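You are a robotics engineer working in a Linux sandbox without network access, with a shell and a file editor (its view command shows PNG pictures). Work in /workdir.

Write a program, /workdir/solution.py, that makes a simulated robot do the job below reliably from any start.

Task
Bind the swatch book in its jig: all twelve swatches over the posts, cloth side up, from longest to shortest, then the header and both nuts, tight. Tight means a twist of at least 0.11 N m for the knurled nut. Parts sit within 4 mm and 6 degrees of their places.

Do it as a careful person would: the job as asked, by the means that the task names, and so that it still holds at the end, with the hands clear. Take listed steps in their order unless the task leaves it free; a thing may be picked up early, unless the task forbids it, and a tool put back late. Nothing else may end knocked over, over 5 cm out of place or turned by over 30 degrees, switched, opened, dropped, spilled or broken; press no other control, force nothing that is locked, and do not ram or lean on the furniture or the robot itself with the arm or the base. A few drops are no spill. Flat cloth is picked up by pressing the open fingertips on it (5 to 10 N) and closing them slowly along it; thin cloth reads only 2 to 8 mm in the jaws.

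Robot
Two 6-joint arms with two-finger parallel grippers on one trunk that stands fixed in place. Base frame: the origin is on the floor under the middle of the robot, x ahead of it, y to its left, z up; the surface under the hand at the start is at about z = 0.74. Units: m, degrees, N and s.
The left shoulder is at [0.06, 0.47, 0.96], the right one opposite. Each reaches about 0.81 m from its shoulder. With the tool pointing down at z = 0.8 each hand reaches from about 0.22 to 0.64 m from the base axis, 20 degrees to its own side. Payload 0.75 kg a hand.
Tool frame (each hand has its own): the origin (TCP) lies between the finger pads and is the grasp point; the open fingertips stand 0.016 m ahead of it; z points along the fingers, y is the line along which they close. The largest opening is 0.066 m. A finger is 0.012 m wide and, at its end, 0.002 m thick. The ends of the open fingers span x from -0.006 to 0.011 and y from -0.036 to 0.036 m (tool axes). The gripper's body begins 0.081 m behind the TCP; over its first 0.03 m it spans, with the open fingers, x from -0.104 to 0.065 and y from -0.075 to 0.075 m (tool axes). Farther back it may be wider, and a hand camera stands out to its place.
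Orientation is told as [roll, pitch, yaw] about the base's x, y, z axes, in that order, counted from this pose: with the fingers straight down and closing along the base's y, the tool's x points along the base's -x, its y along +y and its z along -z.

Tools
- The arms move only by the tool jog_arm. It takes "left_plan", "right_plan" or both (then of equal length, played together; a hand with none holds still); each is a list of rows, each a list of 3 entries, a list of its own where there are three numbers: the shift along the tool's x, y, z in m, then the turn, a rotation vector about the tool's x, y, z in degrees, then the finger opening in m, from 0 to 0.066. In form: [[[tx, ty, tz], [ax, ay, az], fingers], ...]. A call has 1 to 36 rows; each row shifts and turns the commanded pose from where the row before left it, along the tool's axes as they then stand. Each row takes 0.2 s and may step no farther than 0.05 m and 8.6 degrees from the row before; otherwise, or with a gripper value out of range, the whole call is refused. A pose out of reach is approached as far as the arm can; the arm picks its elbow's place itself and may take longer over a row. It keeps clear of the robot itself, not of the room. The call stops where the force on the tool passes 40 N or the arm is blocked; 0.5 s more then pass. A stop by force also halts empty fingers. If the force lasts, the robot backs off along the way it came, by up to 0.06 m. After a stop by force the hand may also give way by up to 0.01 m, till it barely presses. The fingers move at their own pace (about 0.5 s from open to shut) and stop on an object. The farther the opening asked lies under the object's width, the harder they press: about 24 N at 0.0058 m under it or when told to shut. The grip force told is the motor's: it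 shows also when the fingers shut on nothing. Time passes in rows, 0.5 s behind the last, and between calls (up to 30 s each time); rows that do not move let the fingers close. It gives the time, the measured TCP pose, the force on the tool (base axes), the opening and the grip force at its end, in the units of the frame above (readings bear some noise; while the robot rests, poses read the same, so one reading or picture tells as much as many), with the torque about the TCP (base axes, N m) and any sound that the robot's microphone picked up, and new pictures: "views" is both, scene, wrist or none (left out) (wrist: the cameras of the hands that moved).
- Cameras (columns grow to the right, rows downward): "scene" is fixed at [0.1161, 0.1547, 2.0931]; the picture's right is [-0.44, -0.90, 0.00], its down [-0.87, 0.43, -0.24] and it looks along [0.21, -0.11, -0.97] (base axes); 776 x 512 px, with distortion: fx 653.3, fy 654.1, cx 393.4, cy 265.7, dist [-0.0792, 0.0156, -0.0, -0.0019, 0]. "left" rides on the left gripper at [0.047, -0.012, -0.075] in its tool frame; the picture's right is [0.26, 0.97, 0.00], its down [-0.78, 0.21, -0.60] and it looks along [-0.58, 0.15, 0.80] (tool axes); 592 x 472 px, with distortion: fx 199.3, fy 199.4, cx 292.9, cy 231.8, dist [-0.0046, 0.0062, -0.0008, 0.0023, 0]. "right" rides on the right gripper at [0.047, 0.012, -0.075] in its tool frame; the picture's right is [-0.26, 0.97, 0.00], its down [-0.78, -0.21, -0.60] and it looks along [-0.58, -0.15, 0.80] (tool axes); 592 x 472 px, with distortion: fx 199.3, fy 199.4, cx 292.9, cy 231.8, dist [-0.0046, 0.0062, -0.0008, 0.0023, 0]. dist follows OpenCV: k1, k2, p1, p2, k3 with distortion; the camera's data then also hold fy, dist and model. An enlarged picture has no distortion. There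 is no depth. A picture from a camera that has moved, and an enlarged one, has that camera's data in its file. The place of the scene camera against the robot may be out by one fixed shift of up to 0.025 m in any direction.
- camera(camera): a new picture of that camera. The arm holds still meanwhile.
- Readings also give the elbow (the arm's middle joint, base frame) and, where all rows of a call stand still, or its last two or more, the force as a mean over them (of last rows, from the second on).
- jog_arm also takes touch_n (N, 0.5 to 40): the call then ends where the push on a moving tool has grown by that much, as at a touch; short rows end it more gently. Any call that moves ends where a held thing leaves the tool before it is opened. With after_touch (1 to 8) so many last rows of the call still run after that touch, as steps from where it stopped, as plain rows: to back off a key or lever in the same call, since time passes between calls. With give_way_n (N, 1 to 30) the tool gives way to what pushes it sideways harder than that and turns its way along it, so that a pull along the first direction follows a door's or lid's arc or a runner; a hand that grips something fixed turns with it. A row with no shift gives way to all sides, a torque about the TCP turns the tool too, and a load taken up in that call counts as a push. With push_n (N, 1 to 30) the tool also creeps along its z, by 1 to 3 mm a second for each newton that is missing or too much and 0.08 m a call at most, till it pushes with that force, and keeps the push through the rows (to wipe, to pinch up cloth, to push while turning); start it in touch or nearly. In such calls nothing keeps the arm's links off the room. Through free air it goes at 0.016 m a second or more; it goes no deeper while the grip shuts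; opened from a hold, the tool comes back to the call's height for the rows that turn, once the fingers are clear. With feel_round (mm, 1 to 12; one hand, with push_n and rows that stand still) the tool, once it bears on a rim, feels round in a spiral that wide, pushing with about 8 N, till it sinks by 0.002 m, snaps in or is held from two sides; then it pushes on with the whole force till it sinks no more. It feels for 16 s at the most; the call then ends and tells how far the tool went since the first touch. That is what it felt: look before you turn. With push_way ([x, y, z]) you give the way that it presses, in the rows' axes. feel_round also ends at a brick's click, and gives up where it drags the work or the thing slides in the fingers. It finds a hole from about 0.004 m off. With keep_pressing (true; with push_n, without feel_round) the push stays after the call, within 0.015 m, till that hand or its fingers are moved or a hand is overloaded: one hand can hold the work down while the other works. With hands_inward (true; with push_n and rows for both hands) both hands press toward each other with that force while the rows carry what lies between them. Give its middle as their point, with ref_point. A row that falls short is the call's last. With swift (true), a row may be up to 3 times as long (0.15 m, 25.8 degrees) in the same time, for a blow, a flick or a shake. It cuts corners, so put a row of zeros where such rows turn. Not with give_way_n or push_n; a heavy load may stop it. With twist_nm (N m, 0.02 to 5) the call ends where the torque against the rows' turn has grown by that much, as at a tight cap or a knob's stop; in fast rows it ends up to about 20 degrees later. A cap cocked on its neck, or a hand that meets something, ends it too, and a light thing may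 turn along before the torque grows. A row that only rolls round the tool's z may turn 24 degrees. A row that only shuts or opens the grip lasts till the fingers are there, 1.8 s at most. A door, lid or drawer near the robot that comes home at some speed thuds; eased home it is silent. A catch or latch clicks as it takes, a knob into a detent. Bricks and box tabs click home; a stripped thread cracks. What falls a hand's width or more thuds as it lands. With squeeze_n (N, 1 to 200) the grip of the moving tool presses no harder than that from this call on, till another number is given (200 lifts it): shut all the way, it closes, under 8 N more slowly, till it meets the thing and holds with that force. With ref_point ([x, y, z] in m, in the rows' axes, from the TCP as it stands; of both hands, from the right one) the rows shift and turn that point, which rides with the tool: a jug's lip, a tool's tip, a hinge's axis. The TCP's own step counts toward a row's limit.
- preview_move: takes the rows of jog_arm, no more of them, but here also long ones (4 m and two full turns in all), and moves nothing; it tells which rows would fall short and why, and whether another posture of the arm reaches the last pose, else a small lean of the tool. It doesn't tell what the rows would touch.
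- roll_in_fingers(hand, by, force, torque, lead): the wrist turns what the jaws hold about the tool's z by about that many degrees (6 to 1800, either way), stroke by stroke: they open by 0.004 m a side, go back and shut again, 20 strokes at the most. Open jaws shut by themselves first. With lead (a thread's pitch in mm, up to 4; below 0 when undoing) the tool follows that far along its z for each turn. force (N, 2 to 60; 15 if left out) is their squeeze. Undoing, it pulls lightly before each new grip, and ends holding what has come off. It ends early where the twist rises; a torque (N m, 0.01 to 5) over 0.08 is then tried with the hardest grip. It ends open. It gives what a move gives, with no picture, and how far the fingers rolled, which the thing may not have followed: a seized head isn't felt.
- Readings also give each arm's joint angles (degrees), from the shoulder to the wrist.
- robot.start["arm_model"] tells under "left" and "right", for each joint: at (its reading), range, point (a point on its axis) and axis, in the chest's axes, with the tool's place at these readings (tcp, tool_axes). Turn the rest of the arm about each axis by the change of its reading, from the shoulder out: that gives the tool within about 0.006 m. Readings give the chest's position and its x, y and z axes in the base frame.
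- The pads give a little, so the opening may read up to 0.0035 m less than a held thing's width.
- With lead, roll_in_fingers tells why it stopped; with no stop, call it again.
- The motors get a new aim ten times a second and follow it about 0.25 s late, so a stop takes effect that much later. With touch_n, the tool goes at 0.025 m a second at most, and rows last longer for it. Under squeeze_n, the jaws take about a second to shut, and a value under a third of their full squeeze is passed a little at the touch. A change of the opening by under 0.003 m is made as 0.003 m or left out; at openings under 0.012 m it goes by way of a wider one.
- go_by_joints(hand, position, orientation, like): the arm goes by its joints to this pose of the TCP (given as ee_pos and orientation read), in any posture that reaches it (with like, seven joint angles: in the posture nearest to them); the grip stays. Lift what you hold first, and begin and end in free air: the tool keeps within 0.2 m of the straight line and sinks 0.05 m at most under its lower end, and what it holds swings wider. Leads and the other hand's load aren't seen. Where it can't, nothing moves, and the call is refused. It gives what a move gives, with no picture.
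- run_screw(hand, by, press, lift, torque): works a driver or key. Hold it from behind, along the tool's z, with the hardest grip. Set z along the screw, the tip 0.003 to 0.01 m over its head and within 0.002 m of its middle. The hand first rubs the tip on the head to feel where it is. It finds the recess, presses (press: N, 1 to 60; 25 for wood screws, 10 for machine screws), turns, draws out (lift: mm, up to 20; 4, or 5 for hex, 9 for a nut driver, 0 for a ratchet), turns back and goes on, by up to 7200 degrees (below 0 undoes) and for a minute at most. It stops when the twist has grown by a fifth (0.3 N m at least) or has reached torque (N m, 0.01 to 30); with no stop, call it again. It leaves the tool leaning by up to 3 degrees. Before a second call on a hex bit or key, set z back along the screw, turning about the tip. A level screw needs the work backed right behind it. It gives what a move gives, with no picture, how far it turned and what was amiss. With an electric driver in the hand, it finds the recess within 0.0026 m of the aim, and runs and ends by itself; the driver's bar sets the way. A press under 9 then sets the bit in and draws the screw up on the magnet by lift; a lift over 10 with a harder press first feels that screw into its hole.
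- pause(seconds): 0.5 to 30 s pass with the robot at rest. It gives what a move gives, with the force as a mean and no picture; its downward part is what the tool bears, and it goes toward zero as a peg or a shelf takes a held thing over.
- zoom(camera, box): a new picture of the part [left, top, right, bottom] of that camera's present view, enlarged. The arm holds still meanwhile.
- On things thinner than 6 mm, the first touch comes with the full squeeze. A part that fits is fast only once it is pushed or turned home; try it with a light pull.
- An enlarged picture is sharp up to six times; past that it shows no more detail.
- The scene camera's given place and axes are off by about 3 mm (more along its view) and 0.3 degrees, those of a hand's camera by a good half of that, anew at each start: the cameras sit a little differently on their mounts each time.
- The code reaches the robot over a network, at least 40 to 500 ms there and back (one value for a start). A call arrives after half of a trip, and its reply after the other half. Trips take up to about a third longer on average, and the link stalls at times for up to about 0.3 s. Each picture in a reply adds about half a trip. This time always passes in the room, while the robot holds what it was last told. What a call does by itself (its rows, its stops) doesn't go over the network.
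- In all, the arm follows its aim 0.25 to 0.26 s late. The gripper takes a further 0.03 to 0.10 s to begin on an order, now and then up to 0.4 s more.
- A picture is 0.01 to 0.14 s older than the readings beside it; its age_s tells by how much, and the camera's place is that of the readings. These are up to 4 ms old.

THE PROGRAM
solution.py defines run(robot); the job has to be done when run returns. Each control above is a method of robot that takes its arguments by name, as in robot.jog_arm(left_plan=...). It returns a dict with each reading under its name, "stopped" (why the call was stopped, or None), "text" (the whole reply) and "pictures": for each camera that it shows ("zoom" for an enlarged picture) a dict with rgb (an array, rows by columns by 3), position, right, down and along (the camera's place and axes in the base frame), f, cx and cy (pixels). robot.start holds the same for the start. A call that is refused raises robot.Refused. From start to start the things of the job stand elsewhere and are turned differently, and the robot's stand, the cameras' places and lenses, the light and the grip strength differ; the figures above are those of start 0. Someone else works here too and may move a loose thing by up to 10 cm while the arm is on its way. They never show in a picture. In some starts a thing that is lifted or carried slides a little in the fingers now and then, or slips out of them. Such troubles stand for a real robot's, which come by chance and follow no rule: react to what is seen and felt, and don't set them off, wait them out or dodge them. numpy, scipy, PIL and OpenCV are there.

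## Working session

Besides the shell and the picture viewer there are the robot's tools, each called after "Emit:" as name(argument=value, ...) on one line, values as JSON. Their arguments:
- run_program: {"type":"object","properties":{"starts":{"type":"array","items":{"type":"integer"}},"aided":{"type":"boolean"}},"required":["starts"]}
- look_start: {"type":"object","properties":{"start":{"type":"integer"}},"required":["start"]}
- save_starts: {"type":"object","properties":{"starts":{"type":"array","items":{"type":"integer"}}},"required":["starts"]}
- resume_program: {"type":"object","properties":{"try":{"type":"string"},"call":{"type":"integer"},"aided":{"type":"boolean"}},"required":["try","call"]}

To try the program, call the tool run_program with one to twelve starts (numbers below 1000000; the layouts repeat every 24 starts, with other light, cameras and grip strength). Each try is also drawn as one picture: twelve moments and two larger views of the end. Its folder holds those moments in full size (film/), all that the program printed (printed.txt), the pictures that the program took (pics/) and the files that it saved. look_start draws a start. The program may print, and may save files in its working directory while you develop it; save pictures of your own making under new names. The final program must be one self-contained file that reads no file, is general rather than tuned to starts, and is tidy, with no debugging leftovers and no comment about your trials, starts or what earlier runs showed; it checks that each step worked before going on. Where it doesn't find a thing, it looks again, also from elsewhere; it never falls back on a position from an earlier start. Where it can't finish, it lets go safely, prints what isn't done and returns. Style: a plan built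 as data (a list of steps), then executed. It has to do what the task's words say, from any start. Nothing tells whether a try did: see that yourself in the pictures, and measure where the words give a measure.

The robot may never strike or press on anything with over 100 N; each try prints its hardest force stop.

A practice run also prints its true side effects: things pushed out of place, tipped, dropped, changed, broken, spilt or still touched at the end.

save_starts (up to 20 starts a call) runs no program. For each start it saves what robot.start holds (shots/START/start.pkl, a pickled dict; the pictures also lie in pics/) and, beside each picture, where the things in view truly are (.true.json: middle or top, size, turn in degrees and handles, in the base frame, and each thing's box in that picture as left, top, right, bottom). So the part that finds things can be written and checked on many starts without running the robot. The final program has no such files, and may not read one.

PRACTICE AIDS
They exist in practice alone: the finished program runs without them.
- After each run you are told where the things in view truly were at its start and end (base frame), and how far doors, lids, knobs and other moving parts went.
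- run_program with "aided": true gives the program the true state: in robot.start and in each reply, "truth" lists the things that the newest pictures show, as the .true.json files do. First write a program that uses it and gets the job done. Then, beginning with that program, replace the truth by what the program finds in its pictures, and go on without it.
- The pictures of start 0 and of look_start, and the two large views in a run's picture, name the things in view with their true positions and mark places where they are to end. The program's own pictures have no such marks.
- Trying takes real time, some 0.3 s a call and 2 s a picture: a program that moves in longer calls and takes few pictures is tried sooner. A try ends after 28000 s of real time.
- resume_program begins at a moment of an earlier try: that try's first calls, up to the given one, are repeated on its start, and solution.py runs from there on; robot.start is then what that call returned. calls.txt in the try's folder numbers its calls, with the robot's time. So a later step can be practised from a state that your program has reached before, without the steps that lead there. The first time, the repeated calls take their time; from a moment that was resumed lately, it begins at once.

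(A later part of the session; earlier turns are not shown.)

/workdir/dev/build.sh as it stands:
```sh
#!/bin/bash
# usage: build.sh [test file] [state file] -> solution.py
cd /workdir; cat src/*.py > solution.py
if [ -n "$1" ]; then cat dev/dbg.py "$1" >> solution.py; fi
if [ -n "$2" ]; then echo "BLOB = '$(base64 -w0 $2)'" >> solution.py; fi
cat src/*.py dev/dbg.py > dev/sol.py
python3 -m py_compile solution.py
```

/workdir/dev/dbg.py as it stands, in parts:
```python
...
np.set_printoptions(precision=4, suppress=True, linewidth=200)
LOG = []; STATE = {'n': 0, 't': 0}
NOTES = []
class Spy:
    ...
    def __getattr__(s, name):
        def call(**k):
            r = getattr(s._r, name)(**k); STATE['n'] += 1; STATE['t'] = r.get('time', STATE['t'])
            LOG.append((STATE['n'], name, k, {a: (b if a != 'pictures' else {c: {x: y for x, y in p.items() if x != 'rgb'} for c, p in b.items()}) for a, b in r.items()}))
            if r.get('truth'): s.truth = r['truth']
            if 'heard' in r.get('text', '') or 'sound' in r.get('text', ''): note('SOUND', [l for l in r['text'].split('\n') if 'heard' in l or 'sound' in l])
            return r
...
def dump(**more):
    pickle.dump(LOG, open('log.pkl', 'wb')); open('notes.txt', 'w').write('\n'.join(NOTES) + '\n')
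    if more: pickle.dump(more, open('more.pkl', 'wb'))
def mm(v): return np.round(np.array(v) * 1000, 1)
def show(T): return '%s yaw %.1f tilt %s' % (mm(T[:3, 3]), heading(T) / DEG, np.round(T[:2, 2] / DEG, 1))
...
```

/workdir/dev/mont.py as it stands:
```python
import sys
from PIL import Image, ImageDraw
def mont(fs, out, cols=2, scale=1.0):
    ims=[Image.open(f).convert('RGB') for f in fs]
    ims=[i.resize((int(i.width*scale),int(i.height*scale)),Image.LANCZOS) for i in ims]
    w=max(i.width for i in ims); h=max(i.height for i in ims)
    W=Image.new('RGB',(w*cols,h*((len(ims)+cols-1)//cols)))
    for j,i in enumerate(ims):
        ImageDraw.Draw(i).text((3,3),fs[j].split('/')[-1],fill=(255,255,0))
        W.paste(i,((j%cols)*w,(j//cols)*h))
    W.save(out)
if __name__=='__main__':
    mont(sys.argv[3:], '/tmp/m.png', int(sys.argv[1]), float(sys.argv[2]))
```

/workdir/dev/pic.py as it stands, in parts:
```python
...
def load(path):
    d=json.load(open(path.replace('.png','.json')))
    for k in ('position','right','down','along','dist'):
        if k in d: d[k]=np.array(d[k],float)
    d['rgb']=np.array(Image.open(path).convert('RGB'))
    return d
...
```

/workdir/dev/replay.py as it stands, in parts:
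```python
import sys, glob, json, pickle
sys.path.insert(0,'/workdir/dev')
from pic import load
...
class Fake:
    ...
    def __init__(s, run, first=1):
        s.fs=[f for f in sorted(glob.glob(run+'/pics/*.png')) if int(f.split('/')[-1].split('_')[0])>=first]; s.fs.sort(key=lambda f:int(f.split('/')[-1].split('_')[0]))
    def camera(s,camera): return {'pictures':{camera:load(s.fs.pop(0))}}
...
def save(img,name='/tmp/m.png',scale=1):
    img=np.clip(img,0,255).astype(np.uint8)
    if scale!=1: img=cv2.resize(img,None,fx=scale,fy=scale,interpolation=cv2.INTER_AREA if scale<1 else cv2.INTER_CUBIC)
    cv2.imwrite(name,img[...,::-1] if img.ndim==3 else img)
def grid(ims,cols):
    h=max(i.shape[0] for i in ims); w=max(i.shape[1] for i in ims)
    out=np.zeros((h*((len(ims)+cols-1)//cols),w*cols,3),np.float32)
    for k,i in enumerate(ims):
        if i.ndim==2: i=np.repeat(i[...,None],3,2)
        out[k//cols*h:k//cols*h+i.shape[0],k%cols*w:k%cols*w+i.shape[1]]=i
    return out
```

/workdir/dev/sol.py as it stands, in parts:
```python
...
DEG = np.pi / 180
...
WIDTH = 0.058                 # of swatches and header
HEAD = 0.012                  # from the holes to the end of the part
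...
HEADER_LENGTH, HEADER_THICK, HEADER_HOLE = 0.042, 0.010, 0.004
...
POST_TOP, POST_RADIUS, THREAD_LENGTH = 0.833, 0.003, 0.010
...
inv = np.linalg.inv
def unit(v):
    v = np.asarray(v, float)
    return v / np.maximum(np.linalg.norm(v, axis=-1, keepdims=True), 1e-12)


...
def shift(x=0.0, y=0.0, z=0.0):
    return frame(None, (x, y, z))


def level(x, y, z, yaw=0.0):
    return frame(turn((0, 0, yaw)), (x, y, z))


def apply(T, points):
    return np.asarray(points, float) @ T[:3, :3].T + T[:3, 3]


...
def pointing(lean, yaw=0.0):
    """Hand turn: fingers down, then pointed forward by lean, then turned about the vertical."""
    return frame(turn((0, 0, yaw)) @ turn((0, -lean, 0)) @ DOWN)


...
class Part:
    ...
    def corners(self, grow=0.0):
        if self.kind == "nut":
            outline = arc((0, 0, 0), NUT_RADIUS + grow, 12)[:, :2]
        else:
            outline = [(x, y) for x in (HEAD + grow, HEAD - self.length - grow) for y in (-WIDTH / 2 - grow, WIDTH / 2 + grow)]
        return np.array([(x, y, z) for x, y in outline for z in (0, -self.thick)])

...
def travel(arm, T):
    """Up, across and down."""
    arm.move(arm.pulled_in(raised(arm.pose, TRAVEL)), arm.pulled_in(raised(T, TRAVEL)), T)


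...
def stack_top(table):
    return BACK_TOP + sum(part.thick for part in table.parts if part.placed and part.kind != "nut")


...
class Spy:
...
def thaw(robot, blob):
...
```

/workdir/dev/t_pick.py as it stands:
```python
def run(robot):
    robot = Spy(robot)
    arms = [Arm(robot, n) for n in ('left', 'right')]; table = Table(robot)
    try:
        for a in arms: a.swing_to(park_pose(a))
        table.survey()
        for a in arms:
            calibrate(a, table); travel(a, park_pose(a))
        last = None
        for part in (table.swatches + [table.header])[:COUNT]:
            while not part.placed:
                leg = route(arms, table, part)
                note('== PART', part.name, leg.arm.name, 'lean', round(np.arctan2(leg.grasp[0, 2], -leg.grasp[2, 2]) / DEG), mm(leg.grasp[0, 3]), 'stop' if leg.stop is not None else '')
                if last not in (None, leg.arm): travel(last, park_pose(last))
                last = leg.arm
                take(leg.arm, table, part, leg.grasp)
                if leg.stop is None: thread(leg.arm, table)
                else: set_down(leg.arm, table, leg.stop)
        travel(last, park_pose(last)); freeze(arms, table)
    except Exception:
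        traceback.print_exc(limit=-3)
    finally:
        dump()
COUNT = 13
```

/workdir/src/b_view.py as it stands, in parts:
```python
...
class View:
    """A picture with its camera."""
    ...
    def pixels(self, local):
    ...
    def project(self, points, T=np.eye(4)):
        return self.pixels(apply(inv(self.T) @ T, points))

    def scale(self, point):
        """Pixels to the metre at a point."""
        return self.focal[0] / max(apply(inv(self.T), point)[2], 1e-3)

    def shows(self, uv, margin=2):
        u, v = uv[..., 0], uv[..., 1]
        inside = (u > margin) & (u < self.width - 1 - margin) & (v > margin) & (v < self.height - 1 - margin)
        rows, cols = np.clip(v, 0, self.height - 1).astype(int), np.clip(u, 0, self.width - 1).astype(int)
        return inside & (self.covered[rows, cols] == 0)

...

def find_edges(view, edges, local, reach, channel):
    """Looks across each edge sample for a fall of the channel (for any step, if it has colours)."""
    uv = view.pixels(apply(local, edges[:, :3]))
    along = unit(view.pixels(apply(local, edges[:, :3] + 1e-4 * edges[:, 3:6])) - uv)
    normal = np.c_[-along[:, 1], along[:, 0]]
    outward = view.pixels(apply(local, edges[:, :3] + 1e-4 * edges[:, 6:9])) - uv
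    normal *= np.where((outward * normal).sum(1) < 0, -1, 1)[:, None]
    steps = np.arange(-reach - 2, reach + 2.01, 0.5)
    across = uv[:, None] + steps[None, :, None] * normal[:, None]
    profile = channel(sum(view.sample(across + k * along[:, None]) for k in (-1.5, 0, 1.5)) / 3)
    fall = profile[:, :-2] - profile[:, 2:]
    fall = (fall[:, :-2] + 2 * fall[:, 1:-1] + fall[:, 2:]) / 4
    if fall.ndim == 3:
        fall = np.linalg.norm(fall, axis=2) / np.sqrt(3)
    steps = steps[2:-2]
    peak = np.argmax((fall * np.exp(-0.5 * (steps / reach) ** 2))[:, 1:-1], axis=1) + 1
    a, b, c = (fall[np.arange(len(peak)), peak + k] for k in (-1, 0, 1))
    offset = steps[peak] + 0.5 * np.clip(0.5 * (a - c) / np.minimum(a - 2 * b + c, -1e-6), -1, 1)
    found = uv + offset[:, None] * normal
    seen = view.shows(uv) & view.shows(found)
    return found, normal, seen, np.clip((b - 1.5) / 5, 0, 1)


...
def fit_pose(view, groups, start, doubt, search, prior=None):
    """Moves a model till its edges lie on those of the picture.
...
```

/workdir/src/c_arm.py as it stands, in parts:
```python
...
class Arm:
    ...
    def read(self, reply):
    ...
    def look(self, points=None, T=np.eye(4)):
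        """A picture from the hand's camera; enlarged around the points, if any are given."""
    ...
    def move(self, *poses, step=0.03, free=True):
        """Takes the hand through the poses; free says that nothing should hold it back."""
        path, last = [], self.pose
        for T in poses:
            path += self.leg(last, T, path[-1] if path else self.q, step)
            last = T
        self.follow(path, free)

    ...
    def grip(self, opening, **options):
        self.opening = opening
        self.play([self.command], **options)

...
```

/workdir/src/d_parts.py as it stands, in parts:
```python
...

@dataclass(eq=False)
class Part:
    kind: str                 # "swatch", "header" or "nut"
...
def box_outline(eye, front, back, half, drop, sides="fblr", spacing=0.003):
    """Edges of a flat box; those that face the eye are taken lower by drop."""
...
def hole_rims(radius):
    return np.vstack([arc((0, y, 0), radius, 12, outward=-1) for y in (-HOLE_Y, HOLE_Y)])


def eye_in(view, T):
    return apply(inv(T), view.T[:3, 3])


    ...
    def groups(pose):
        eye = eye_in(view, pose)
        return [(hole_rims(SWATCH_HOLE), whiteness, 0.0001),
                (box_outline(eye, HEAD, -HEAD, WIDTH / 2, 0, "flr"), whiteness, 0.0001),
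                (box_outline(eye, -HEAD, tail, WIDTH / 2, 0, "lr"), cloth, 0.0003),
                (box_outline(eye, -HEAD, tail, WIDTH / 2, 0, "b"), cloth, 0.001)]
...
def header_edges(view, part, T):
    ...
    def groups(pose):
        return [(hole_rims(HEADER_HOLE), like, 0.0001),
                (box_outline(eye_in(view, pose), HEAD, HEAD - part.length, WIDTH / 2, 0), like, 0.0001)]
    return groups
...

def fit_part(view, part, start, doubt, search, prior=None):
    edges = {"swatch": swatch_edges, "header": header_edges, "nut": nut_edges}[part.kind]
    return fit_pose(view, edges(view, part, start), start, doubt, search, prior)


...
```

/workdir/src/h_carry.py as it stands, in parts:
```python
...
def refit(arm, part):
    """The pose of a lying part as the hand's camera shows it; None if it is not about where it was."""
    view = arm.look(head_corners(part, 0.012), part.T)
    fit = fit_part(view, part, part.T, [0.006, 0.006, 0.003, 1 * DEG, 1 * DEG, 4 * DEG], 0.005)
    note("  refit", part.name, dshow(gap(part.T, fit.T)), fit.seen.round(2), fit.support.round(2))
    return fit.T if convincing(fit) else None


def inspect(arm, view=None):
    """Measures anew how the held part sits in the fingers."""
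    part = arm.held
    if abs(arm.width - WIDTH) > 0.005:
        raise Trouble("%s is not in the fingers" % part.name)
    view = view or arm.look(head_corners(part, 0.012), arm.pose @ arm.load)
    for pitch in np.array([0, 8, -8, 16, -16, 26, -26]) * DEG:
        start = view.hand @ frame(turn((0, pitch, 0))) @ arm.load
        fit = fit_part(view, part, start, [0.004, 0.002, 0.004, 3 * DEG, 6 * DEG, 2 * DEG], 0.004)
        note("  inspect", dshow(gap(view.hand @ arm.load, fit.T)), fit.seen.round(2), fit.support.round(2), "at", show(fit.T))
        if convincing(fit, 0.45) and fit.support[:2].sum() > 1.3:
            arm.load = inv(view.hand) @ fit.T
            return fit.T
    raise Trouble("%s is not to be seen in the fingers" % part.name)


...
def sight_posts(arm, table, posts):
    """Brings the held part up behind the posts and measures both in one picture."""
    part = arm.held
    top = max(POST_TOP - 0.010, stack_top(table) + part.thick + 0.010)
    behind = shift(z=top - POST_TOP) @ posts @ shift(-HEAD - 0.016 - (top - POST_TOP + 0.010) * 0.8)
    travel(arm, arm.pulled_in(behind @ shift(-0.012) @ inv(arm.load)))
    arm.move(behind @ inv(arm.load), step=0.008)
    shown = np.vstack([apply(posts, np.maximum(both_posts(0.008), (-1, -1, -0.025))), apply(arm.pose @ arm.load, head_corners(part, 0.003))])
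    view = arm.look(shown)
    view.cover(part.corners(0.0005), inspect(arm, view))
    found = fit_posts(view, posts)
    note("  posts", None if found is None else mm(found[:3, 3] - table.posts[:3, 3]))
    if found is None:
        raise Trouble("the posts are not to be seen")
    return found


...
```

View /tmp/m.png

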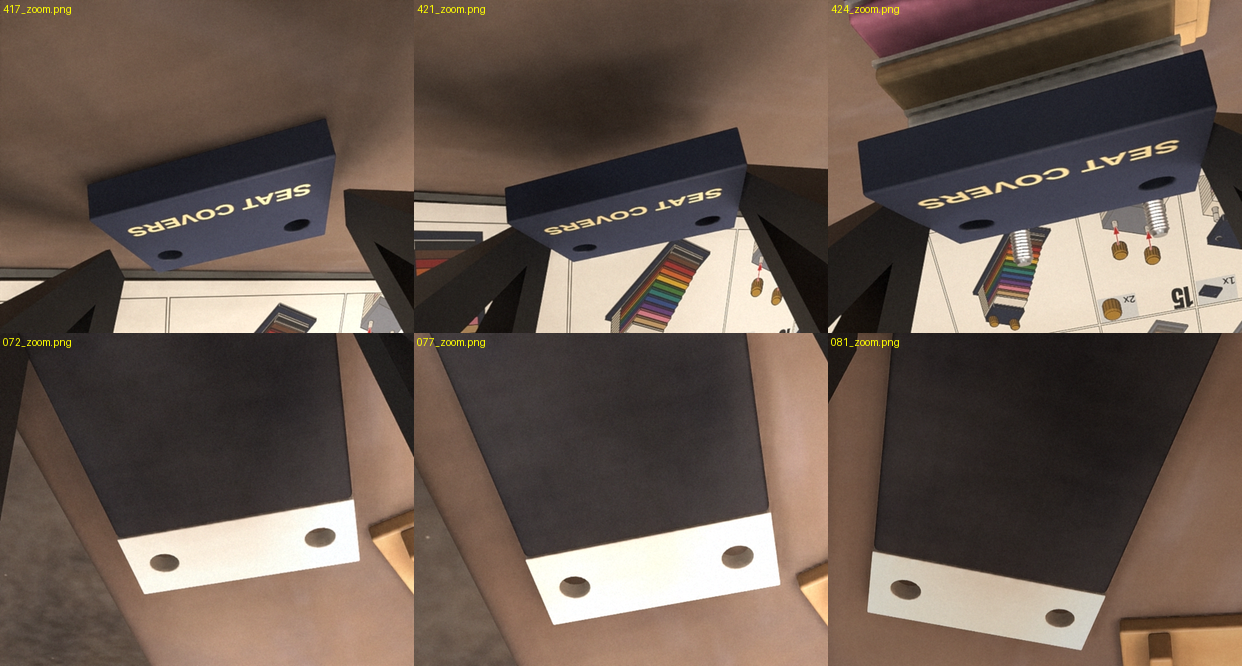

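```bash
cd /workdir
python3 - <<'EOF'
p='/workdir/dev/dbg.py'; s=open(p).read()
s=s.replace("STATE = {'n': 0, 't': 0}","STATE = {'n': 0, 't': 0, 'pics': 0}; FITS = []")
s=s.replace("            if r.get('truth'): s.truth","            STATE['pics'] += len(r.get('pictures') or {})\n            if r.get('truth'): s.truth")
s=s.replace("    if more: pickle","    pickle.dump(FITS, open('fits.pkl', 'wb'))\n    if more: pickle")
s+='''
def _record(name):
    import zlib
    inner = globals()[name]
    def wrapped(view, part, *a, **k):
        item = dict(n=STATE['n'], pic=STATE['pics'], name=name, T=view.T.copy(), covered=zlib.compress(view.covered.tobytes()), hand=getattr(view, 'hand', None),
                    part=(part.kind, part.name, part.length, part.thick) if isinstance(part, Part) else part, a=a, k=k)
        r = inner(view, part, *a, **k); item['result'] = r.T if isinstance(r, Fit) else r; FITS.append(item)
        return r
    globals()[name] = wrapped
for _n in ('locate', 'fit_posts'):
    if _n in globals(): _record(_n)
'''
open(p,'w').write(s)

p='/workdir/src/b_view.py'; s=open(p).read()
s=s.replace('''@dataclass
class Fit:''','''def align(view, groups, start, reach):
    """The pose, moved across the line of sight to where its edges best meet those of the picture."""
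    local = inv(view.T) @ start
    shrink = min(1 / (0.0005 * view.scale(start[:3, 3])), 1.0)
    small = cv2.resize(view.img, None, fx=shrink, fy=shrink, interpolation=cv2.INTER_AREA)
    half = int(reach * view.scale(start[:3, 3]) * shrink) + 1
    offsets = np.mgrid[-half:half + 1, -half:half + 1][::-1]
    score = -0.15 * (offsets ** 2).sum(0) / half ** 2
    for edges, channel, _ in groups(start)[:2]:
        values = np.float32(channel(small)).reshape(small.shape[:2] + (-1,))
        slopes = np.stack([ndimage.gaussian_filter(values, (1, 1, 0), order=order) for order in ((0, 1, 0), (1, 0, 0))], -1)
        slopes = np.pad(slopes, [(half, half)] * 2 + [(0, 0)] * 2)
        uv, normals = project_edges(view, edges, local)[::2]
        for (u, v), normal in zip(((uv + 0.5) * shrink).astype(int)[view.shows(uv)], normals[view.shows(uv)]):
            fall = -slopes[v:v + 2 * half + 1, u:u + 2 * half + 1] @ normal
            fall = fall[..., 0] if fall.shape[2] == 1 else np.linalg.norm(fall, axis=2) / np.sqrt(3)
            score += cv2.dilate(np.tanh(fall / 3), np.ones((3, 3))) / len(edges)
    score = cv2.GaussianBlur(score, (0, 0), 1)
    best = offsets.reshape(2, -1)[:, np.argmax(score)] / shrink
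    return view.T @ shift(*(best / view.focal * local[2, 3])) @ local


@dataclass
class Fit:''')
s=s.replace('''def find_edges(view, edges, local, reach, channel):
    """Looks across each edge sample for a fall of the channel (for any step, if it has colours)."""
    uv = view.pixels(apply(local, edges[:, :3]))
    along = unit(view.pixels(apply(local, edges[:, :3] + 1e-4 * edges[:, 3:6])) - uv)
    normal = np.c_[-along[:, 1], along[:, 0]]
    outward = view.pixels(apply(local, edges[:, :3] + 1e-4 * edges[:, 6:9])) - uv
    normal *= np.where((outward * normal).sum(1) < 0, -1, 1)[:, None]
''','''def project_edges(view, edges, local):
    """Place, tangent and outward normal of each edge sample in the picture."""
    uv = view.pixels(apply(local, edges[:, :3]))
    along = unit(view.pixels(apply(local, edges[:, :3] + 1e-4 * edges[:, 3:6])) - uv)
    normal = np.c_[-along[:, 1], along[:, 0]]
    outward = view.pixels(apply(local, edges[:, :3] + 1e-4 * edges[:, 6:9])) - uv
    return uv, along, normal * np.where((outward * normal).sum(1) < 0, -1, 1)[:, None]


def find_edges(view, edges, local, reach, channel):
    """Looks across each edge sample for a fall of the channel (for any step, if it has colours)."""
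    uv, along, normal = project_edges(view, edges, local)
''')
open(p,'w').write(s)

p='/workdir/src/d_parts.py'; s=open(p).read()
s=s.replace('''def fit_part(view, part, start, doubt, search, prior=None):
    edges = {"swatch": swatch_edges, "header": header_edges, "nut": nut_edges}[part.kind]
    return fit_pose(view, edges(view, part, start), start, doubt, search, prior)
''','''def edges_of(view, part, T):
    return {"swatch": swatch_edges, "header": header_edges, "nut": nut_edges}[part.kind](view, part, T)


def fit_part(view, part, start, doubt, search, prior=None):
    return fit_pose(view, edges_of(view, part, start), start, doubt, search, prior)


def locate(view, part, expected, doubt, reach):
    """Fits a part that may be as far as reach from where it is expected."""
    start = align(view, edges_of(view, part, expected), expected, reach)
    return fit_part(view, part, start, doubt, 0.0015, expected)
''')
s=s.replace('''        return [(hole_rims(HEADER_HOLE), like, 0.0001),
                (box_outline(eye_in(view, pose), HEAD, HEAD - part.length, WIDTH / 2, 0), like, 0.0001)]''','''        return [(hole_rims(HEADER_HOLE), like, 0.0001),
                (box_outline(eye_in(view, pose), HEAD, HEAD - part.length, WIDTH / 2, 0), like, 0.0001)]''')
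open(p,'w').write(s)
p='/workdir/src/h_carry.py'; s=open(p).read()
s=s.replace("fit = fit_part(view, part, part.T, [0.006, 0.006, 0.003, 1 * DEG, 1 * DEG, 4 * DEG], 0.005)","fit = locate(view, part, part.T, [0.006, 0.006, 0.003, 1 * DEG, 1 * DEG, 4 * DEG], 0.012)")
s=s.replace("fit = fit_part(view, part, start, [0.004, 0.002, 0.004, 3 * DEG, 6 * DEG, 2 * DEG], 0.004)","fit = locate(view, part, start, [0.004, 0.002, 0.004, 3 * DEG, 6 * DEG, 2 * DEG], 0.01)")
open(p,'w').write(s)
EOF
dev/build.sh dev/t_pick.py
cat > dev/fits.py <<'EOF'
import sys; sys.path.insert(0,'/workdir/dev')
from replay import *
import zlib, sol
def pics(run):
    fs=[f for f in glob.glob(run+'/pics/*.png') if not f.split('/')[-1].startswith('000_')]
    return sorted(fs,key=lambda f:int(f.split('/')[-1].split('_')[0]))
def view_of(run,it,fs=None):
    v=View(load((fs or pics(run))[it['pic']-1])); v.T=it['T']; v.hand=it['hand']
    v.covered=np.frombuffer(zlib.decompress(it['covered']),np.uint8).reshape(v.height,v.width).copy(); return v
def items(run): return pickle.load(open(run+'/fits.pkl','rb'))
def draw(v,part,Ts,scale=1):
    img=cv2.resize(v.img*(1-.3*v.covered[...,None]),None,fx=scale,fy=scale,interpolation=cv2.INTER_CUBIC)
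    for T,c in zip(Ts,[(0,255,0),(255,0,0),(0,255,255)]):
        for e,_,_ in edges_of(v,part,T)(T):
            for u in v.project(e[:,:3],T): cv2.circle(img,tuple(np.clip((u+.5)*scale,-999,9999).astype(int).tolist()),1,c,-1)
    return img
EOF
cat > /tmp/a.py <<'EOF'
import sys; sys.path.insert(0,'/workdir/dev')
from fits import *
hd=Part('header','h',.042,.01)
v=View(load('/workdir/runs/015_start0/pics/424_zoom.png'))
print(v.T)
ims=[]
for x in (.488,.492):
  for z in (.832,.838):
    T=level(x,.02,z)
    s=align(v,edges_of(v,hd,T),T,.02)
    f=locate(v,hd,T,[.02,.02,.02,.1,.1,.1],.02); print(show(s),show(f.T),f.seen,f.support)
    ims.append(draw(v,hd,[f.T,s]))
save(grid(ims,2))
EOF
python3 /tmp/a.py
```

```text
[[ 0.16  0.17  0.97  0.38]
 [ 0.98 -0.17 -0.13  0.04]
 [ 0.14  0.97 -0.19  0.87]
 [ 0.    0.    0.    1.  ]]
[490.5  30.6 837.5] yaw -0.0 tilt [ 0. -0.] [486.   30.9 838.9] yaw 2.1 tilt [0.8 1.8] [1. 1.] [1.   0.97]
[489.4  30.5 838. ] yaw -0.0 tilt [ 0. -0.] [486.1  30.9 838.9] yaw 2.1 tilt [0.8 1.8] [1. 1.] [1.   0.97]
[494.1  29.3 836.3] yaw -0.0 tilt [ 0. -0.] [486.   30.9 838.9] yaw 2.2 tilt [0.8 1.8] [1. 1.] [1.   0.97]
[492.8  28.2 836.7] yaw -0.0 tilt [ 0. -0.] [486.   30.9 838.9] yaw 2.2 tilt [0.8 1.8] [1. 1.] [1.   0.97]
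```

View /tmp/m.png

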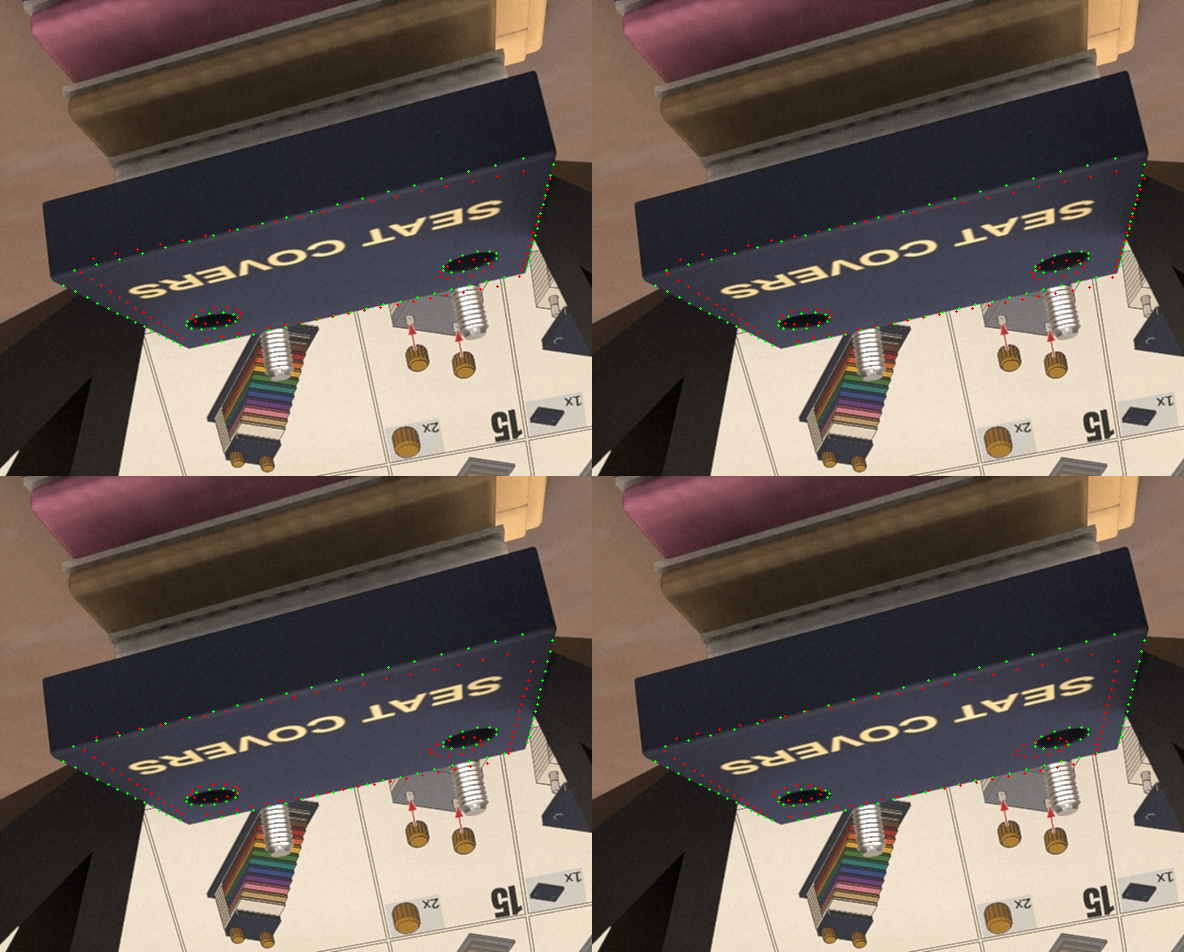

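```bash
cd /workdir; python3 - <<'EOF'
p='/workdir/src/h_carry.py'; s=open(p).read()
s=s.replace('''    top = max(POST_TOP - 0.010, stack_top(table) + part.thick + 0.010)
    behind = shift(z=top - POST_TOP) @ posts @ shift(-HEAD - 0.016 - (top - POST_TOP + 0.010) * 0.8)
''','''    rise = max(stack_top(table) + part.thick + 0.009 - POST_TOP, -0.010)
    eye = apply(inv(arm.load), arm.mount[:3, 3])
    behind = posts @ shift(-HEAD - max((rise + 0.018) * (HEAD - eye[0]) / eye[2], 0.015), 0, rise)
''')
open(p,'w').write(s)
EOF
dev/build.sh dev/t_pick.py
```

```text
(no output)
```

Emit:
run_program(starts=[0,3], aided=true)

```text
start 0: the program ran to its end; ended at 627 s after 395 calls; force stops 0; side effects: none; picture: runs/016_start0/film.png
truly, at the start (base frame, m): black swatch middle [0.356, -0.136, 0.756], turned -88.0 degrees; brown swatch middle [0.369, 0.341, 0.756], turned -85.0 degrees; red swatch middle [0.359, -0.224, 0.756], turned -88.0 degrees; orange swatch middle [0.376, 0.253, 0.756], turned -85.0 degrees; yellow swatch middle [0.361, -0.312, 0.756], turned -88.0 degrees; green swatch middle [0.384, 0.166, 0.756], turned -85.0 degrees; teal swatch middle [0.534, -0.218, 0.756], turned -88.0 degrees; blue swatch middle [0.551, 0.269, 0.756], turned -85.0 degrees; purple swatch middle [0.531, -0.131, 0.756], turned -88.0 degrees; pink swatch middle [0.536, -0.306, 0.756], turned -88.0 degrees; beige swatch middle [0.543, 0.357, 0.756], turned -85.0 degrees; white swatch middle [0.558, 0.181, 0.756], turned -85.0 degrees; book header middle [0.63, -0.1, 0.745], turned -56.0 degrees; knurled nut middle [0.633, 0.242, 0.748], turned -74.0 degrees; knurled nut middle [0.617, 0.023, 0.748], turned 77.0 degrees; ribbed board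 middle [0.446, -0.221, 0.747], turned -88.0 degrees
truly, at the end (base frame, m): black swatch middle [0.454, 0.021, 0.757], turned -90.0 degrees; brown swatch middle [0.46, 0.02, 0.762], turned -90.0 degrees; red swatch middle [0.464, 0.021, 0.767], turned -90.0 degrees; orange swatch middle [0.469, 0.021, 0.772], turned -90.0 degrees; yellow swatch middle [0.474, 0.02, 0.777], turned -90.0 degrees; green swatch middle [0.479, 0.021, 0.782], turned -90.0 degrees; teal swatch middle [0.484, 0.02, 0.787], turned -91.0 degrees; blue swatch middle [0.49, 0.021, 0.792], turned -90.0 degrees; purple swatch middle [0.494, 0.02, 0.796], turned -90.0 degrees; pink swatch middle [0.499, 0.021, 0.801], turned -90.0 degrees; beige swatch middle [0.504, 0.021, 0.806], turned -89.0 degrees; white swatch middle [0.509, 0.02, 0.811], turned -89.0 degrees; book header middle [0.519, 0.019, 0.819], turned -90.0 degrees; knurled nut middle [0.633, 0.242, 0.748], turned -74.0 degrees; knurled nut middle [0.617, 0.023, 0.748], turned 77.0 degrees

start 3: the program ran to its end; ended at 764 s after 508 calls; force stops 0; side effects: none; picture: runs/016_start3/film.png
truly, at the start (base frame, m): black swatch middle [0.361, -0.116, 0.756], turned -69.0 degrees; brown swatch middle [0.38, 0.373, 0.756], turned -92.0 degrees; red swatch middle [0.392, -0.199, 0.756], turned -69.0 degrees; orange swatch middle [0.377, 0.285, 0.756], turned -92.0 degrees; yellow swatch middle [0.423, -0.281, 0.756], turned -69.0 degrees; green swatch middle [0.375, 0.197, 0.756], turned -92.0 degrees; teal swatch middle [0.556, -0.137, 0.756], turned -69.0 degrees; blue swatch middle [0.552, 0.28, 0.756], turned -92.0 degrees; purple swatch middle [0.525, -0.055, 0.756], turned -69.0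 degrees; pink swatch middle [0.587, -0.22, 0.756], turned -69.0 degrees; beige swatch middle [0.555, 0.368, 0.756], turned -92.0 degrees; white swatch middle [0.55, 0.192, 0.756], turned -92.0 degrees; book header middle [0.292, 0.124, 0.745], turned -144.0 degrees; knurled nut middle [0.664, -0.113, 0.748], turned -67.0 degrees; knurled nut middle [0.614, 0.091, 0.748], turned -72.0 degrees; ribbed board middle [0.465, 0.282, 0.747], turned -92.0 degrees
truly, at the end (base frame, m): black swatch middle [0.454, 0.071, 0.757], turned -91.0 degrees; brown swatch middle [0.459, 0.071, 0.762], turned -91.0 degrees; red swatch middle [0.464, 0.071, 0.767], turned -91.0 degrees; orange swatch middle [0.469, 0.07, 0.772], turned -90.0 degrees; yellow swatch middle [0.474, 0.071, 0.777], turned -91.0 degrees; green swatch middle [0.478, 0.071, 0.782], turned -91.0 degrees; teal swatch middle [0.484, 0.07, 0.787], turned -90.0 degrees; blue swatch middle [0.489, 0.07, 0.792], turned -90.0 degrees; purple swatch middle [0.494, 0.069, 0.796], turned -91.0 degrees; pink swatch middle [0.498, 0.07, 0.801], turned -91.0 degrees; beige swatch middle [0.504, 0.069, 0.806], turned -90.0 degrees; white swatch middle [0.509, 0.069, 0.811], turned -90.0 degrees; book header middle [0.518, 0.069, 0.819], turned -90.0 degrees; knurled nut middle [0.664, -0.113, 0.748], turned -67.0 degrees; knurled nut middle [0.614, 0.091, 0.748], turned -72.0 degrees
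```

```bash
cd /workdir; ls runs/016_start0 runs/016_start3; tail -3 runs/016_start0/calls.txt | cut -c1-200; cp runs/016_start0/state_395.bin dev/s0.bin; cp runs/016_start3/state_508.bin dev/s3.bin; grep -E "PART" runs/016_start3/notes.txt | cut -d' ' -f5- | tr '\n' ';'; grep -E "DEPTH" runs/016_start*/notes.txt | grep -v " 0 [0-9.]* [0-9.-]* \[" | cut -d' ' -f4-; grep inspect runs/016_start*/notes.txt | python3 -c "
import sys,re
for l in sys.stdin:
    v=[float(x) for x in re.search(r'inspect \[(.*?)\]',l).group(1).split()]
    if max(map(abs,v))>2: print(l.strip()[:170])
"
cat > dev/t_nut.py <<'EOF'
def run(robot):
    robot = Spy(robot)
    arms, table = thaw(robot, BLOB)
    try:
        arm = arms[0]; nut = max(table.nuts, key=lambda n: n.T[1, 3]); arm.opening = 0.03
        az = np.arctan2(*(nut.T[:2, 3] - arm.points[1][:2])[::-1])
        G = shift(*nut.T[:3, 3]) @ shift(z=-0.006) @ pointing(35 * DEG, az) @ shift(z=0.005)
        travel(arm, shift(z=0.028) @ G); arm.look(); v = arm.look(nut.corners(0.015), nut.T); V.append((STATE['pics'], v.T, nut.T))
        arm.move(shift(z=0.008) @ G, step=.008); v = arm.look(nut.corners(0.015), nut.T); V.append((STATE['pics'], v.T, nut.T))
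        arm.move(shift(z=-0.002) @ G, step=.008); arm.grip(0.0); v = arm.look(nut.corners(0.015), nut.T); V.append((STATE['pics'], v.T, nut.T)); print(arm.reply['text'][:900])
        load = inv(arm.pose) @ nut.T
        tip = table.posts @ shift(y=0.02)
        az = np.arctan2(*(tip[:2, 3] - arm.points[1][:2])[::-1])
        G = shift(*tip[:3, 3]) @ shift(z=0.010) @ pointing(35 * DEG, az) @ shift(z=0.005)
        travel(arm, shift(z=0.02) @ G); arm.look(); v = arm.look(nut.corners(0.025), arm.pose @ load); V.append((STATE['pics'], v.T, arm.pose @ load))
        arm.move(shift(z=0.004) @ G, step=.008); v = arm.look(nut.corners(0.02), arm.pose @ load); V.append((STATE['pics'], v.T, arm.pose @ load))
    except Exception:
        traceback.print_exc(limit=-3)
    finally:
        dump(V=V)
V = []
EOF
dev/build.sh dev/t_nut.py dev/s0.bin
```

```text
runs/016_start0:
calls.txt
film
film.png
fits.pkl
log.pkl
notes.txt
pics
printed.txt
solution.py
state_395.bin

runs/016_start3:
calls.txt
film
film.png
fits.pkl
log.pkl
notes.txt
pics
printed.txt
solution.py
state_508.bin
393 620.9 s jog_arm
394 621.2 s zoom
395 626.4 s jog_arm
swatch 1 right lean 0 -74.0 stop;swatch 1 left lean 5 -74.0 ;swatch 2 left lean 10 -69.0 ;swatch 3 right lean 0 -64.0 stop;swatch 3 left lean 10 -64.0 ;swatch 4 left lean 10 -59.0 ;swatch 5 right lean 0 -54.0 stop;swatch 5 left lean 10 -54.0 ;swatch 6 left lean 10 -49.0 ;swatch 7 right lean 15 -44.0 stop;swatch 7 left lean 15 -44.0 ;swatch 8 left lean 15 -39.0 ;swatch 9 right lean 20 -34.0 stop;swatch 9 left lean 15 -34.0 ;swatch 10 right lean 10 -29.0 stop;swatch 10 left lean 15 -29.0 ;swatch 11 left lean 15 -24.0 ;swatch 12 left lean 20 -19.0 ;the header left lean 20 -9.0 ; DEPTH swatch 1 right 1.3 8.0 5.9 [-0.4 -1.7]
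 DEPTH swatch 1 right 1.3 17.0 15.3 [-0.4 -0.7]
 DEPTH swatch 2 left 1.3 8.0 11.1 [-0.6  1.9]
 DEPTH swatch 3 right 1.3 8.0 6.9 [-0.2 -3.3]
 DEPTH swatch 5 right 1.3 17.0 19.4 [ 0.6 -1.5]
 DEPTH swatch 7 right 1.3 17.0 13.3 [-0.   0.2]
 DEPTH swatch 7 right 1.3 30.0 28.1 [1.9 1. ]
 DEPTH swatch 12 left 1.3 17.0 10.5 [ 0.8 -1.9]
 DEPTH swatch 12 left 2.0 17.0 20.0 [-1.7  0.6]
 DEPTH swatch 1 left 1.3 8.0 7.7 [-0.4  0.1]
 DEPTH swatch 1 left 1.3 17.0 13.9 [-0.2 -0.1]
 DEPTH swatch 1 left 1.3 31.0 31.0 [ 1.3 -1.6]
 DEPTH swatch 2 left 1.3 17.0 12.3 [-1.5  0.7]
 DEPTH swatch 2 left 2.0 17.0 8.6 [0.5 0.1]
 DEPTH swatch 2 left 2.8 17.0 11.4 [-1.2  1.2]
 DEPTH swatch 2 left 1.3 17.0 17.7 [-2.1  0.7]
 DEPTH swatch 4 left 1.3 8.0 7.1 [-1.4  0.9]
 DEPTH swatch 9 left 1.3 8.0 13.1 [-1.4  0.7]
 DEPTH swatch 10 left 1.3 8.0 10.8 [-0.4  2.1]
 DEPTH swatch 11 left 1.3 8.0 8.7 [-0.9 -0.1]
runs/016_start0/notes.txt:123 t211   inspect [-0.5 -0.1  2.3] [-0.  -6.  -0.2] [1.   1.   0.33 0.  ] [1. 1. 1. 0.] at [515.4  16.6 837.7] yaw -0.7 tilt [-6.1 -0.3]
runs/016_start0/notes.txt:240 t388   inspect [-0.4 -0.1  3.7] [ 0.2 -4.4 -0.1] [1.   1.   0.43 0.  ] [0.79 0.97 1.   0.  ] at [516.7  15.4 825.3] yaw -0.2 tilt [-4.   0.5
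runs/016_start0/notes.txt:334 t532   inspect [ 1.2  0.3 -4.4] [ 0.5 -1.6  1. ] [1.   1.   0.53 0.58] [0.79 0.74 0.44 1.  ] at [489.   14.7 817.4] yaw 0.6 tilt [-1.4 -0.7]
runs/016_start0/notes.txt:356 t560   inspect [ 0.1  0.1 -4.2] [ 0.4  1.8 -0.5] [1.   0.97 0.58 1.  ] [1.   0.74 0.5  0.26] at [485.4  14.1 819.1] yaw -1.0 tilt [ 1.7 -0.6
runs/016_start0/notes.txt:380 t603   inspect [2.4 0.2 0.7] [-0.4 -0.9  0.8] [1.   0.65] [1. 1.] at [ 625.1 -102.9  778.1] yaw 34.2 tilt [-0.5 -0.1]
runs/016_start3/notes.txt:79 t138   inspect [-0.1  0.1  2.1] [ 0.2 -1.6  0.1] [1.   1.   0.35 0.  ] [1. 1. 1. 0.] at [529.5  65.6 834.7] yaw 0.5 tilt [-1.3 -0.4]
runs/016_start3/notes.txt:83 t146   inspect [-0.1  0.1  2.5] [ 0.1 -1.9  0.1] [1.   1.   0.35 0.  ] [0.79 1.   1.   0.  ] at [529.2  65.  828.2] yaw -0.1 tilt [-2.  -0.1]
runs/016_start3/notes.txt:85 t152   inspect [-0.1  0.1  2.8] [ 0.2 -2.1  0.1] [1.   1.   0.35 0.  ] [0.83 0.89 1.   0.  ] at [529.3  66.2 824.7] yaw 0.4 tilt [-3.6 -0.5]
runs/016_start3/notes.txt:115 t191   inspect [-0.2 -0.   3.3] [ 0.1 -2.9  0.1] [1.   1.   0.35 0.  ] [0.88 1.   0.95 0.  ] at [530.2  65.  828.3] yaw 0.3 tilt [-2.7 -0.1]
runs/016_start3/notes.txt:117 t197   inspect [-0.1 -0.   3. ] [-0.1 -2.3 -0. ] [1.   1.   0.33 0.  ] [0.79 0.91 0.95 0.  ] at [528.7  66.8 826.3] yaw -0.0 tilt [-4.6 -0.6
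runs/016_start3/notes.txt:131 t221   inspect [-0.3  0.   4.7] [-0.  -3.9  0. ] [1.   1.   0.33 0.  ] [0.62 1.   1.   0.  ] at [530.1  67.5 828.2] yaw 0.4 tilt [-3.7 -0.1]
runs/016_start3/notes.txt:205 t327   inspect [-0.2  0.   2.7] [ 0.4 -2.6  0.3] [1.   1.   0.33 0.  ] [1.   1.   0.85 0.  ] at [530.6  64.5 837.5] yaw 0.3 tilt [-3.  0.]
runs/016_start3/notes.txt:405 t623   inspect [-0.1 -0.1 -6.8] [-0.  -0.5 -0. ] [1.   1.   0.58 0.  ] [1. 1. 1. 0.] at [270.9 -37.2 752.6] yaw -149.9 tilt [-0.  -0.1]
runs/016_start3/notes.txt:447 t688   inspect [ 0.  -0.1 -3.8] [0.6 0.1 0.1] [1.   1.   0.57 0.47] [1.   0.86 0.53 1.  ] at [501.   66.2 818.2] yaw -0.1 tilt [ 0.5 -1. ]
runs/016_start3/notes.txt:492 t742   inspect [2.5 0.2 0.1] [ 0.  -0.9  0.8] [1.   0.76] [1.   0.96] at [299.8 108.5 781.6] yaw -53.3 tilt [-0.8  0.8]
```

Emit:
resume_program(try="016_start0", call=395, aided=true)

```text
start 0: the program ran to its end; ended at 644 s after 13 calls; force stops 0; side effects: none; picture: runs/017_start0/film.png
truly, at the start (base frame, m): black swatch middle [0.356, -0.136, 0.756], turned -88.0 degrees; brown swatch middle [0.369, 0.341, 0.756], turned -85.0 degrees; red swatch middle [0.359, -0.224, 0.756], turned -88.0 degrees; orange swatch middle [0.376, 0.253, 0.756], turned -85.0 degrees; yellow swatch middle [0.361, -0.312, 0.756], turned -88.0 degrees; green swatch middle [0.384, 0.166, 0.756], turned -85.0 degrees; teal swatch middle [0.534, -0.218, 0.756], turned -88.0 degrees; blue swatch middle [0.551, 0.269, 0.756], turned -85.0 degrees; purple swatch middle [0.531, -0.131, 0.756], turned -88.0 degrees; pink swatch middle [0.536, -0.306, 0.756], turned -88.0 degrees; beige swatch middle [0.543, 0.357, 0.756], turned -85.0 degrees; white swatch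 middle [0.558, 0.181, 0.756], turned -85.0 degrees; book header middle [0.63, -0.1, 0.745], turned -56.0 degrees; knurled nut middle [0.633, 0.242, 0.748], turned -74.0 degrees; knurled nut middle [0.617, 0.023, 0.748], turned 77.0 degrees; ribbed board middle [0.446, -0.221, 0.747], turned -88.0 degrees
truly, at the end (base frame, m): black swatch middle [0.454, 0.021, 0.757], turned -90.0 degrees; brown swatch middle [0.46, 0.02, 0.762], turned -90.0 degrees; red swatch middle [0.464, 0.021, 0.767], turned -90.0 degrees; orange swatch middle [0.469, 0.021, 0.772], turned -90.0 degrees; yellow swatch middle [0.474, 0.02, 0.777], turned -90.0 degrees; green swatch middle [0.479, 0.021, 0.782], turned -90.0 degrees; teal swatch middle [0.484, 0.02, 0.787], turned -91.0 degrees; blue swatch middle [0.49, 0.021, 0.792], turned -90.0 degrees; purple swatch middle [0.494, 0.02, 0.796], turned -90.0 degrees; pink swatch middle [0.499, 0.021, 0.801], turned -90.0 degrees; beige swatch middle [0.504, 0.021, 0.806], turned -89.0 degrees; white swatch middle [0.509, 0.02, 0.811], turned -89.0 degrees; book header middle [0.519, 0.019, 0.819], turned -90.0 degrees; knurled nut middle [0.64, 0.188, 0.748], turned -59.0 degrees; knurled nut middle [0.617, 0.023, 0.748], turned 77.0 degrees; swatch book back middle [0.452, 0.02, 0.791], turned -90.0 degrees
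time: 637.5
left_ee_pos: [0.6297, 0.2421, 0.7594]
left_orientation: [1.8, -35.4, -25.5]
left_force: [-10.0, 3.5, 3.6]
left_mean force: [-9.62, 3.63, 3.82]
left_ft_torque: [0.03, -0.03, -0.02]
left_gripper_width: 0.0
left_finger_force: 18.3
left_joint angles: [21.7, 49.0, 0.0, 80.3, 1.6, 15.3, -4.7]
left_elbow: [0.3071, 0.3721, 1.1119]
right_ee_pos: [0.0388, -0.2047, 0.9382]
right_orientation: [-3.5, -0.9, 93.2]
right_force: [-0.7, 4.7, -2.0]
right_mean force: [-0.56, 4.37, -0.99]
right_ft_torque: [0.1, -0.03, 0.02]
right_gripper_width: 0.0659
right_finger_force: 0.0
right_joint angles: [97.3, -12.7, 0.0, 128.0, -4.0, 64.1, 5.8]
right_elbow: [0.0609, -0.478, 1.266]
left joints allow a turn about the tool's z of: [170.0, -180.0]
chest position: [0.0, -0.0, 0.9602]
chest axes: [[1.0, 0.0, 0.0], [0.0, 1.0, 0.0], [0.0, 0.0, 1.0]]
```

```bash
cd /workdir; ls runs/017_start0/pics; python3 dev/mont.py 4 0.6 $(ls runs/017_start0/pics/*.png | sort -t/ -k4 -n | tail -7)
```

```text
443_left.json
443_left.png
444_zoom.json
444_zoom.png
446_zoom.json
446_zoom.png
449_zoom.json
449_zoom.png
451_left.json
451_left.png
452_zoom.json
452_zoom.png
454_zoom.json
454_zoom.png
```

View /tmp/m.png

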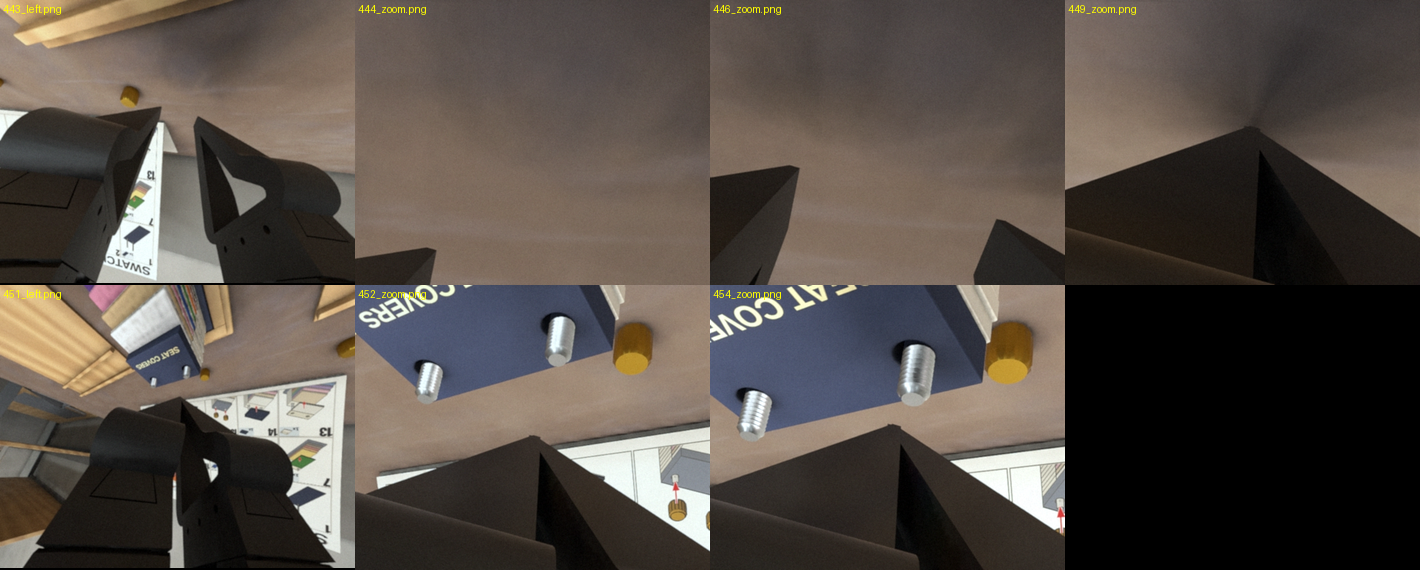

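```bash
cd /workdir; sed -i 's/nut = max(table.nuts/nut = min(table.nuts/; s/; print(arm.reply\[.text.\]\[:900\])/; print(arm.width)/' dev/t_nut.py; dev/build.sh dev/t_nut.py dev/s0.bin
```

```text
(no output)
```

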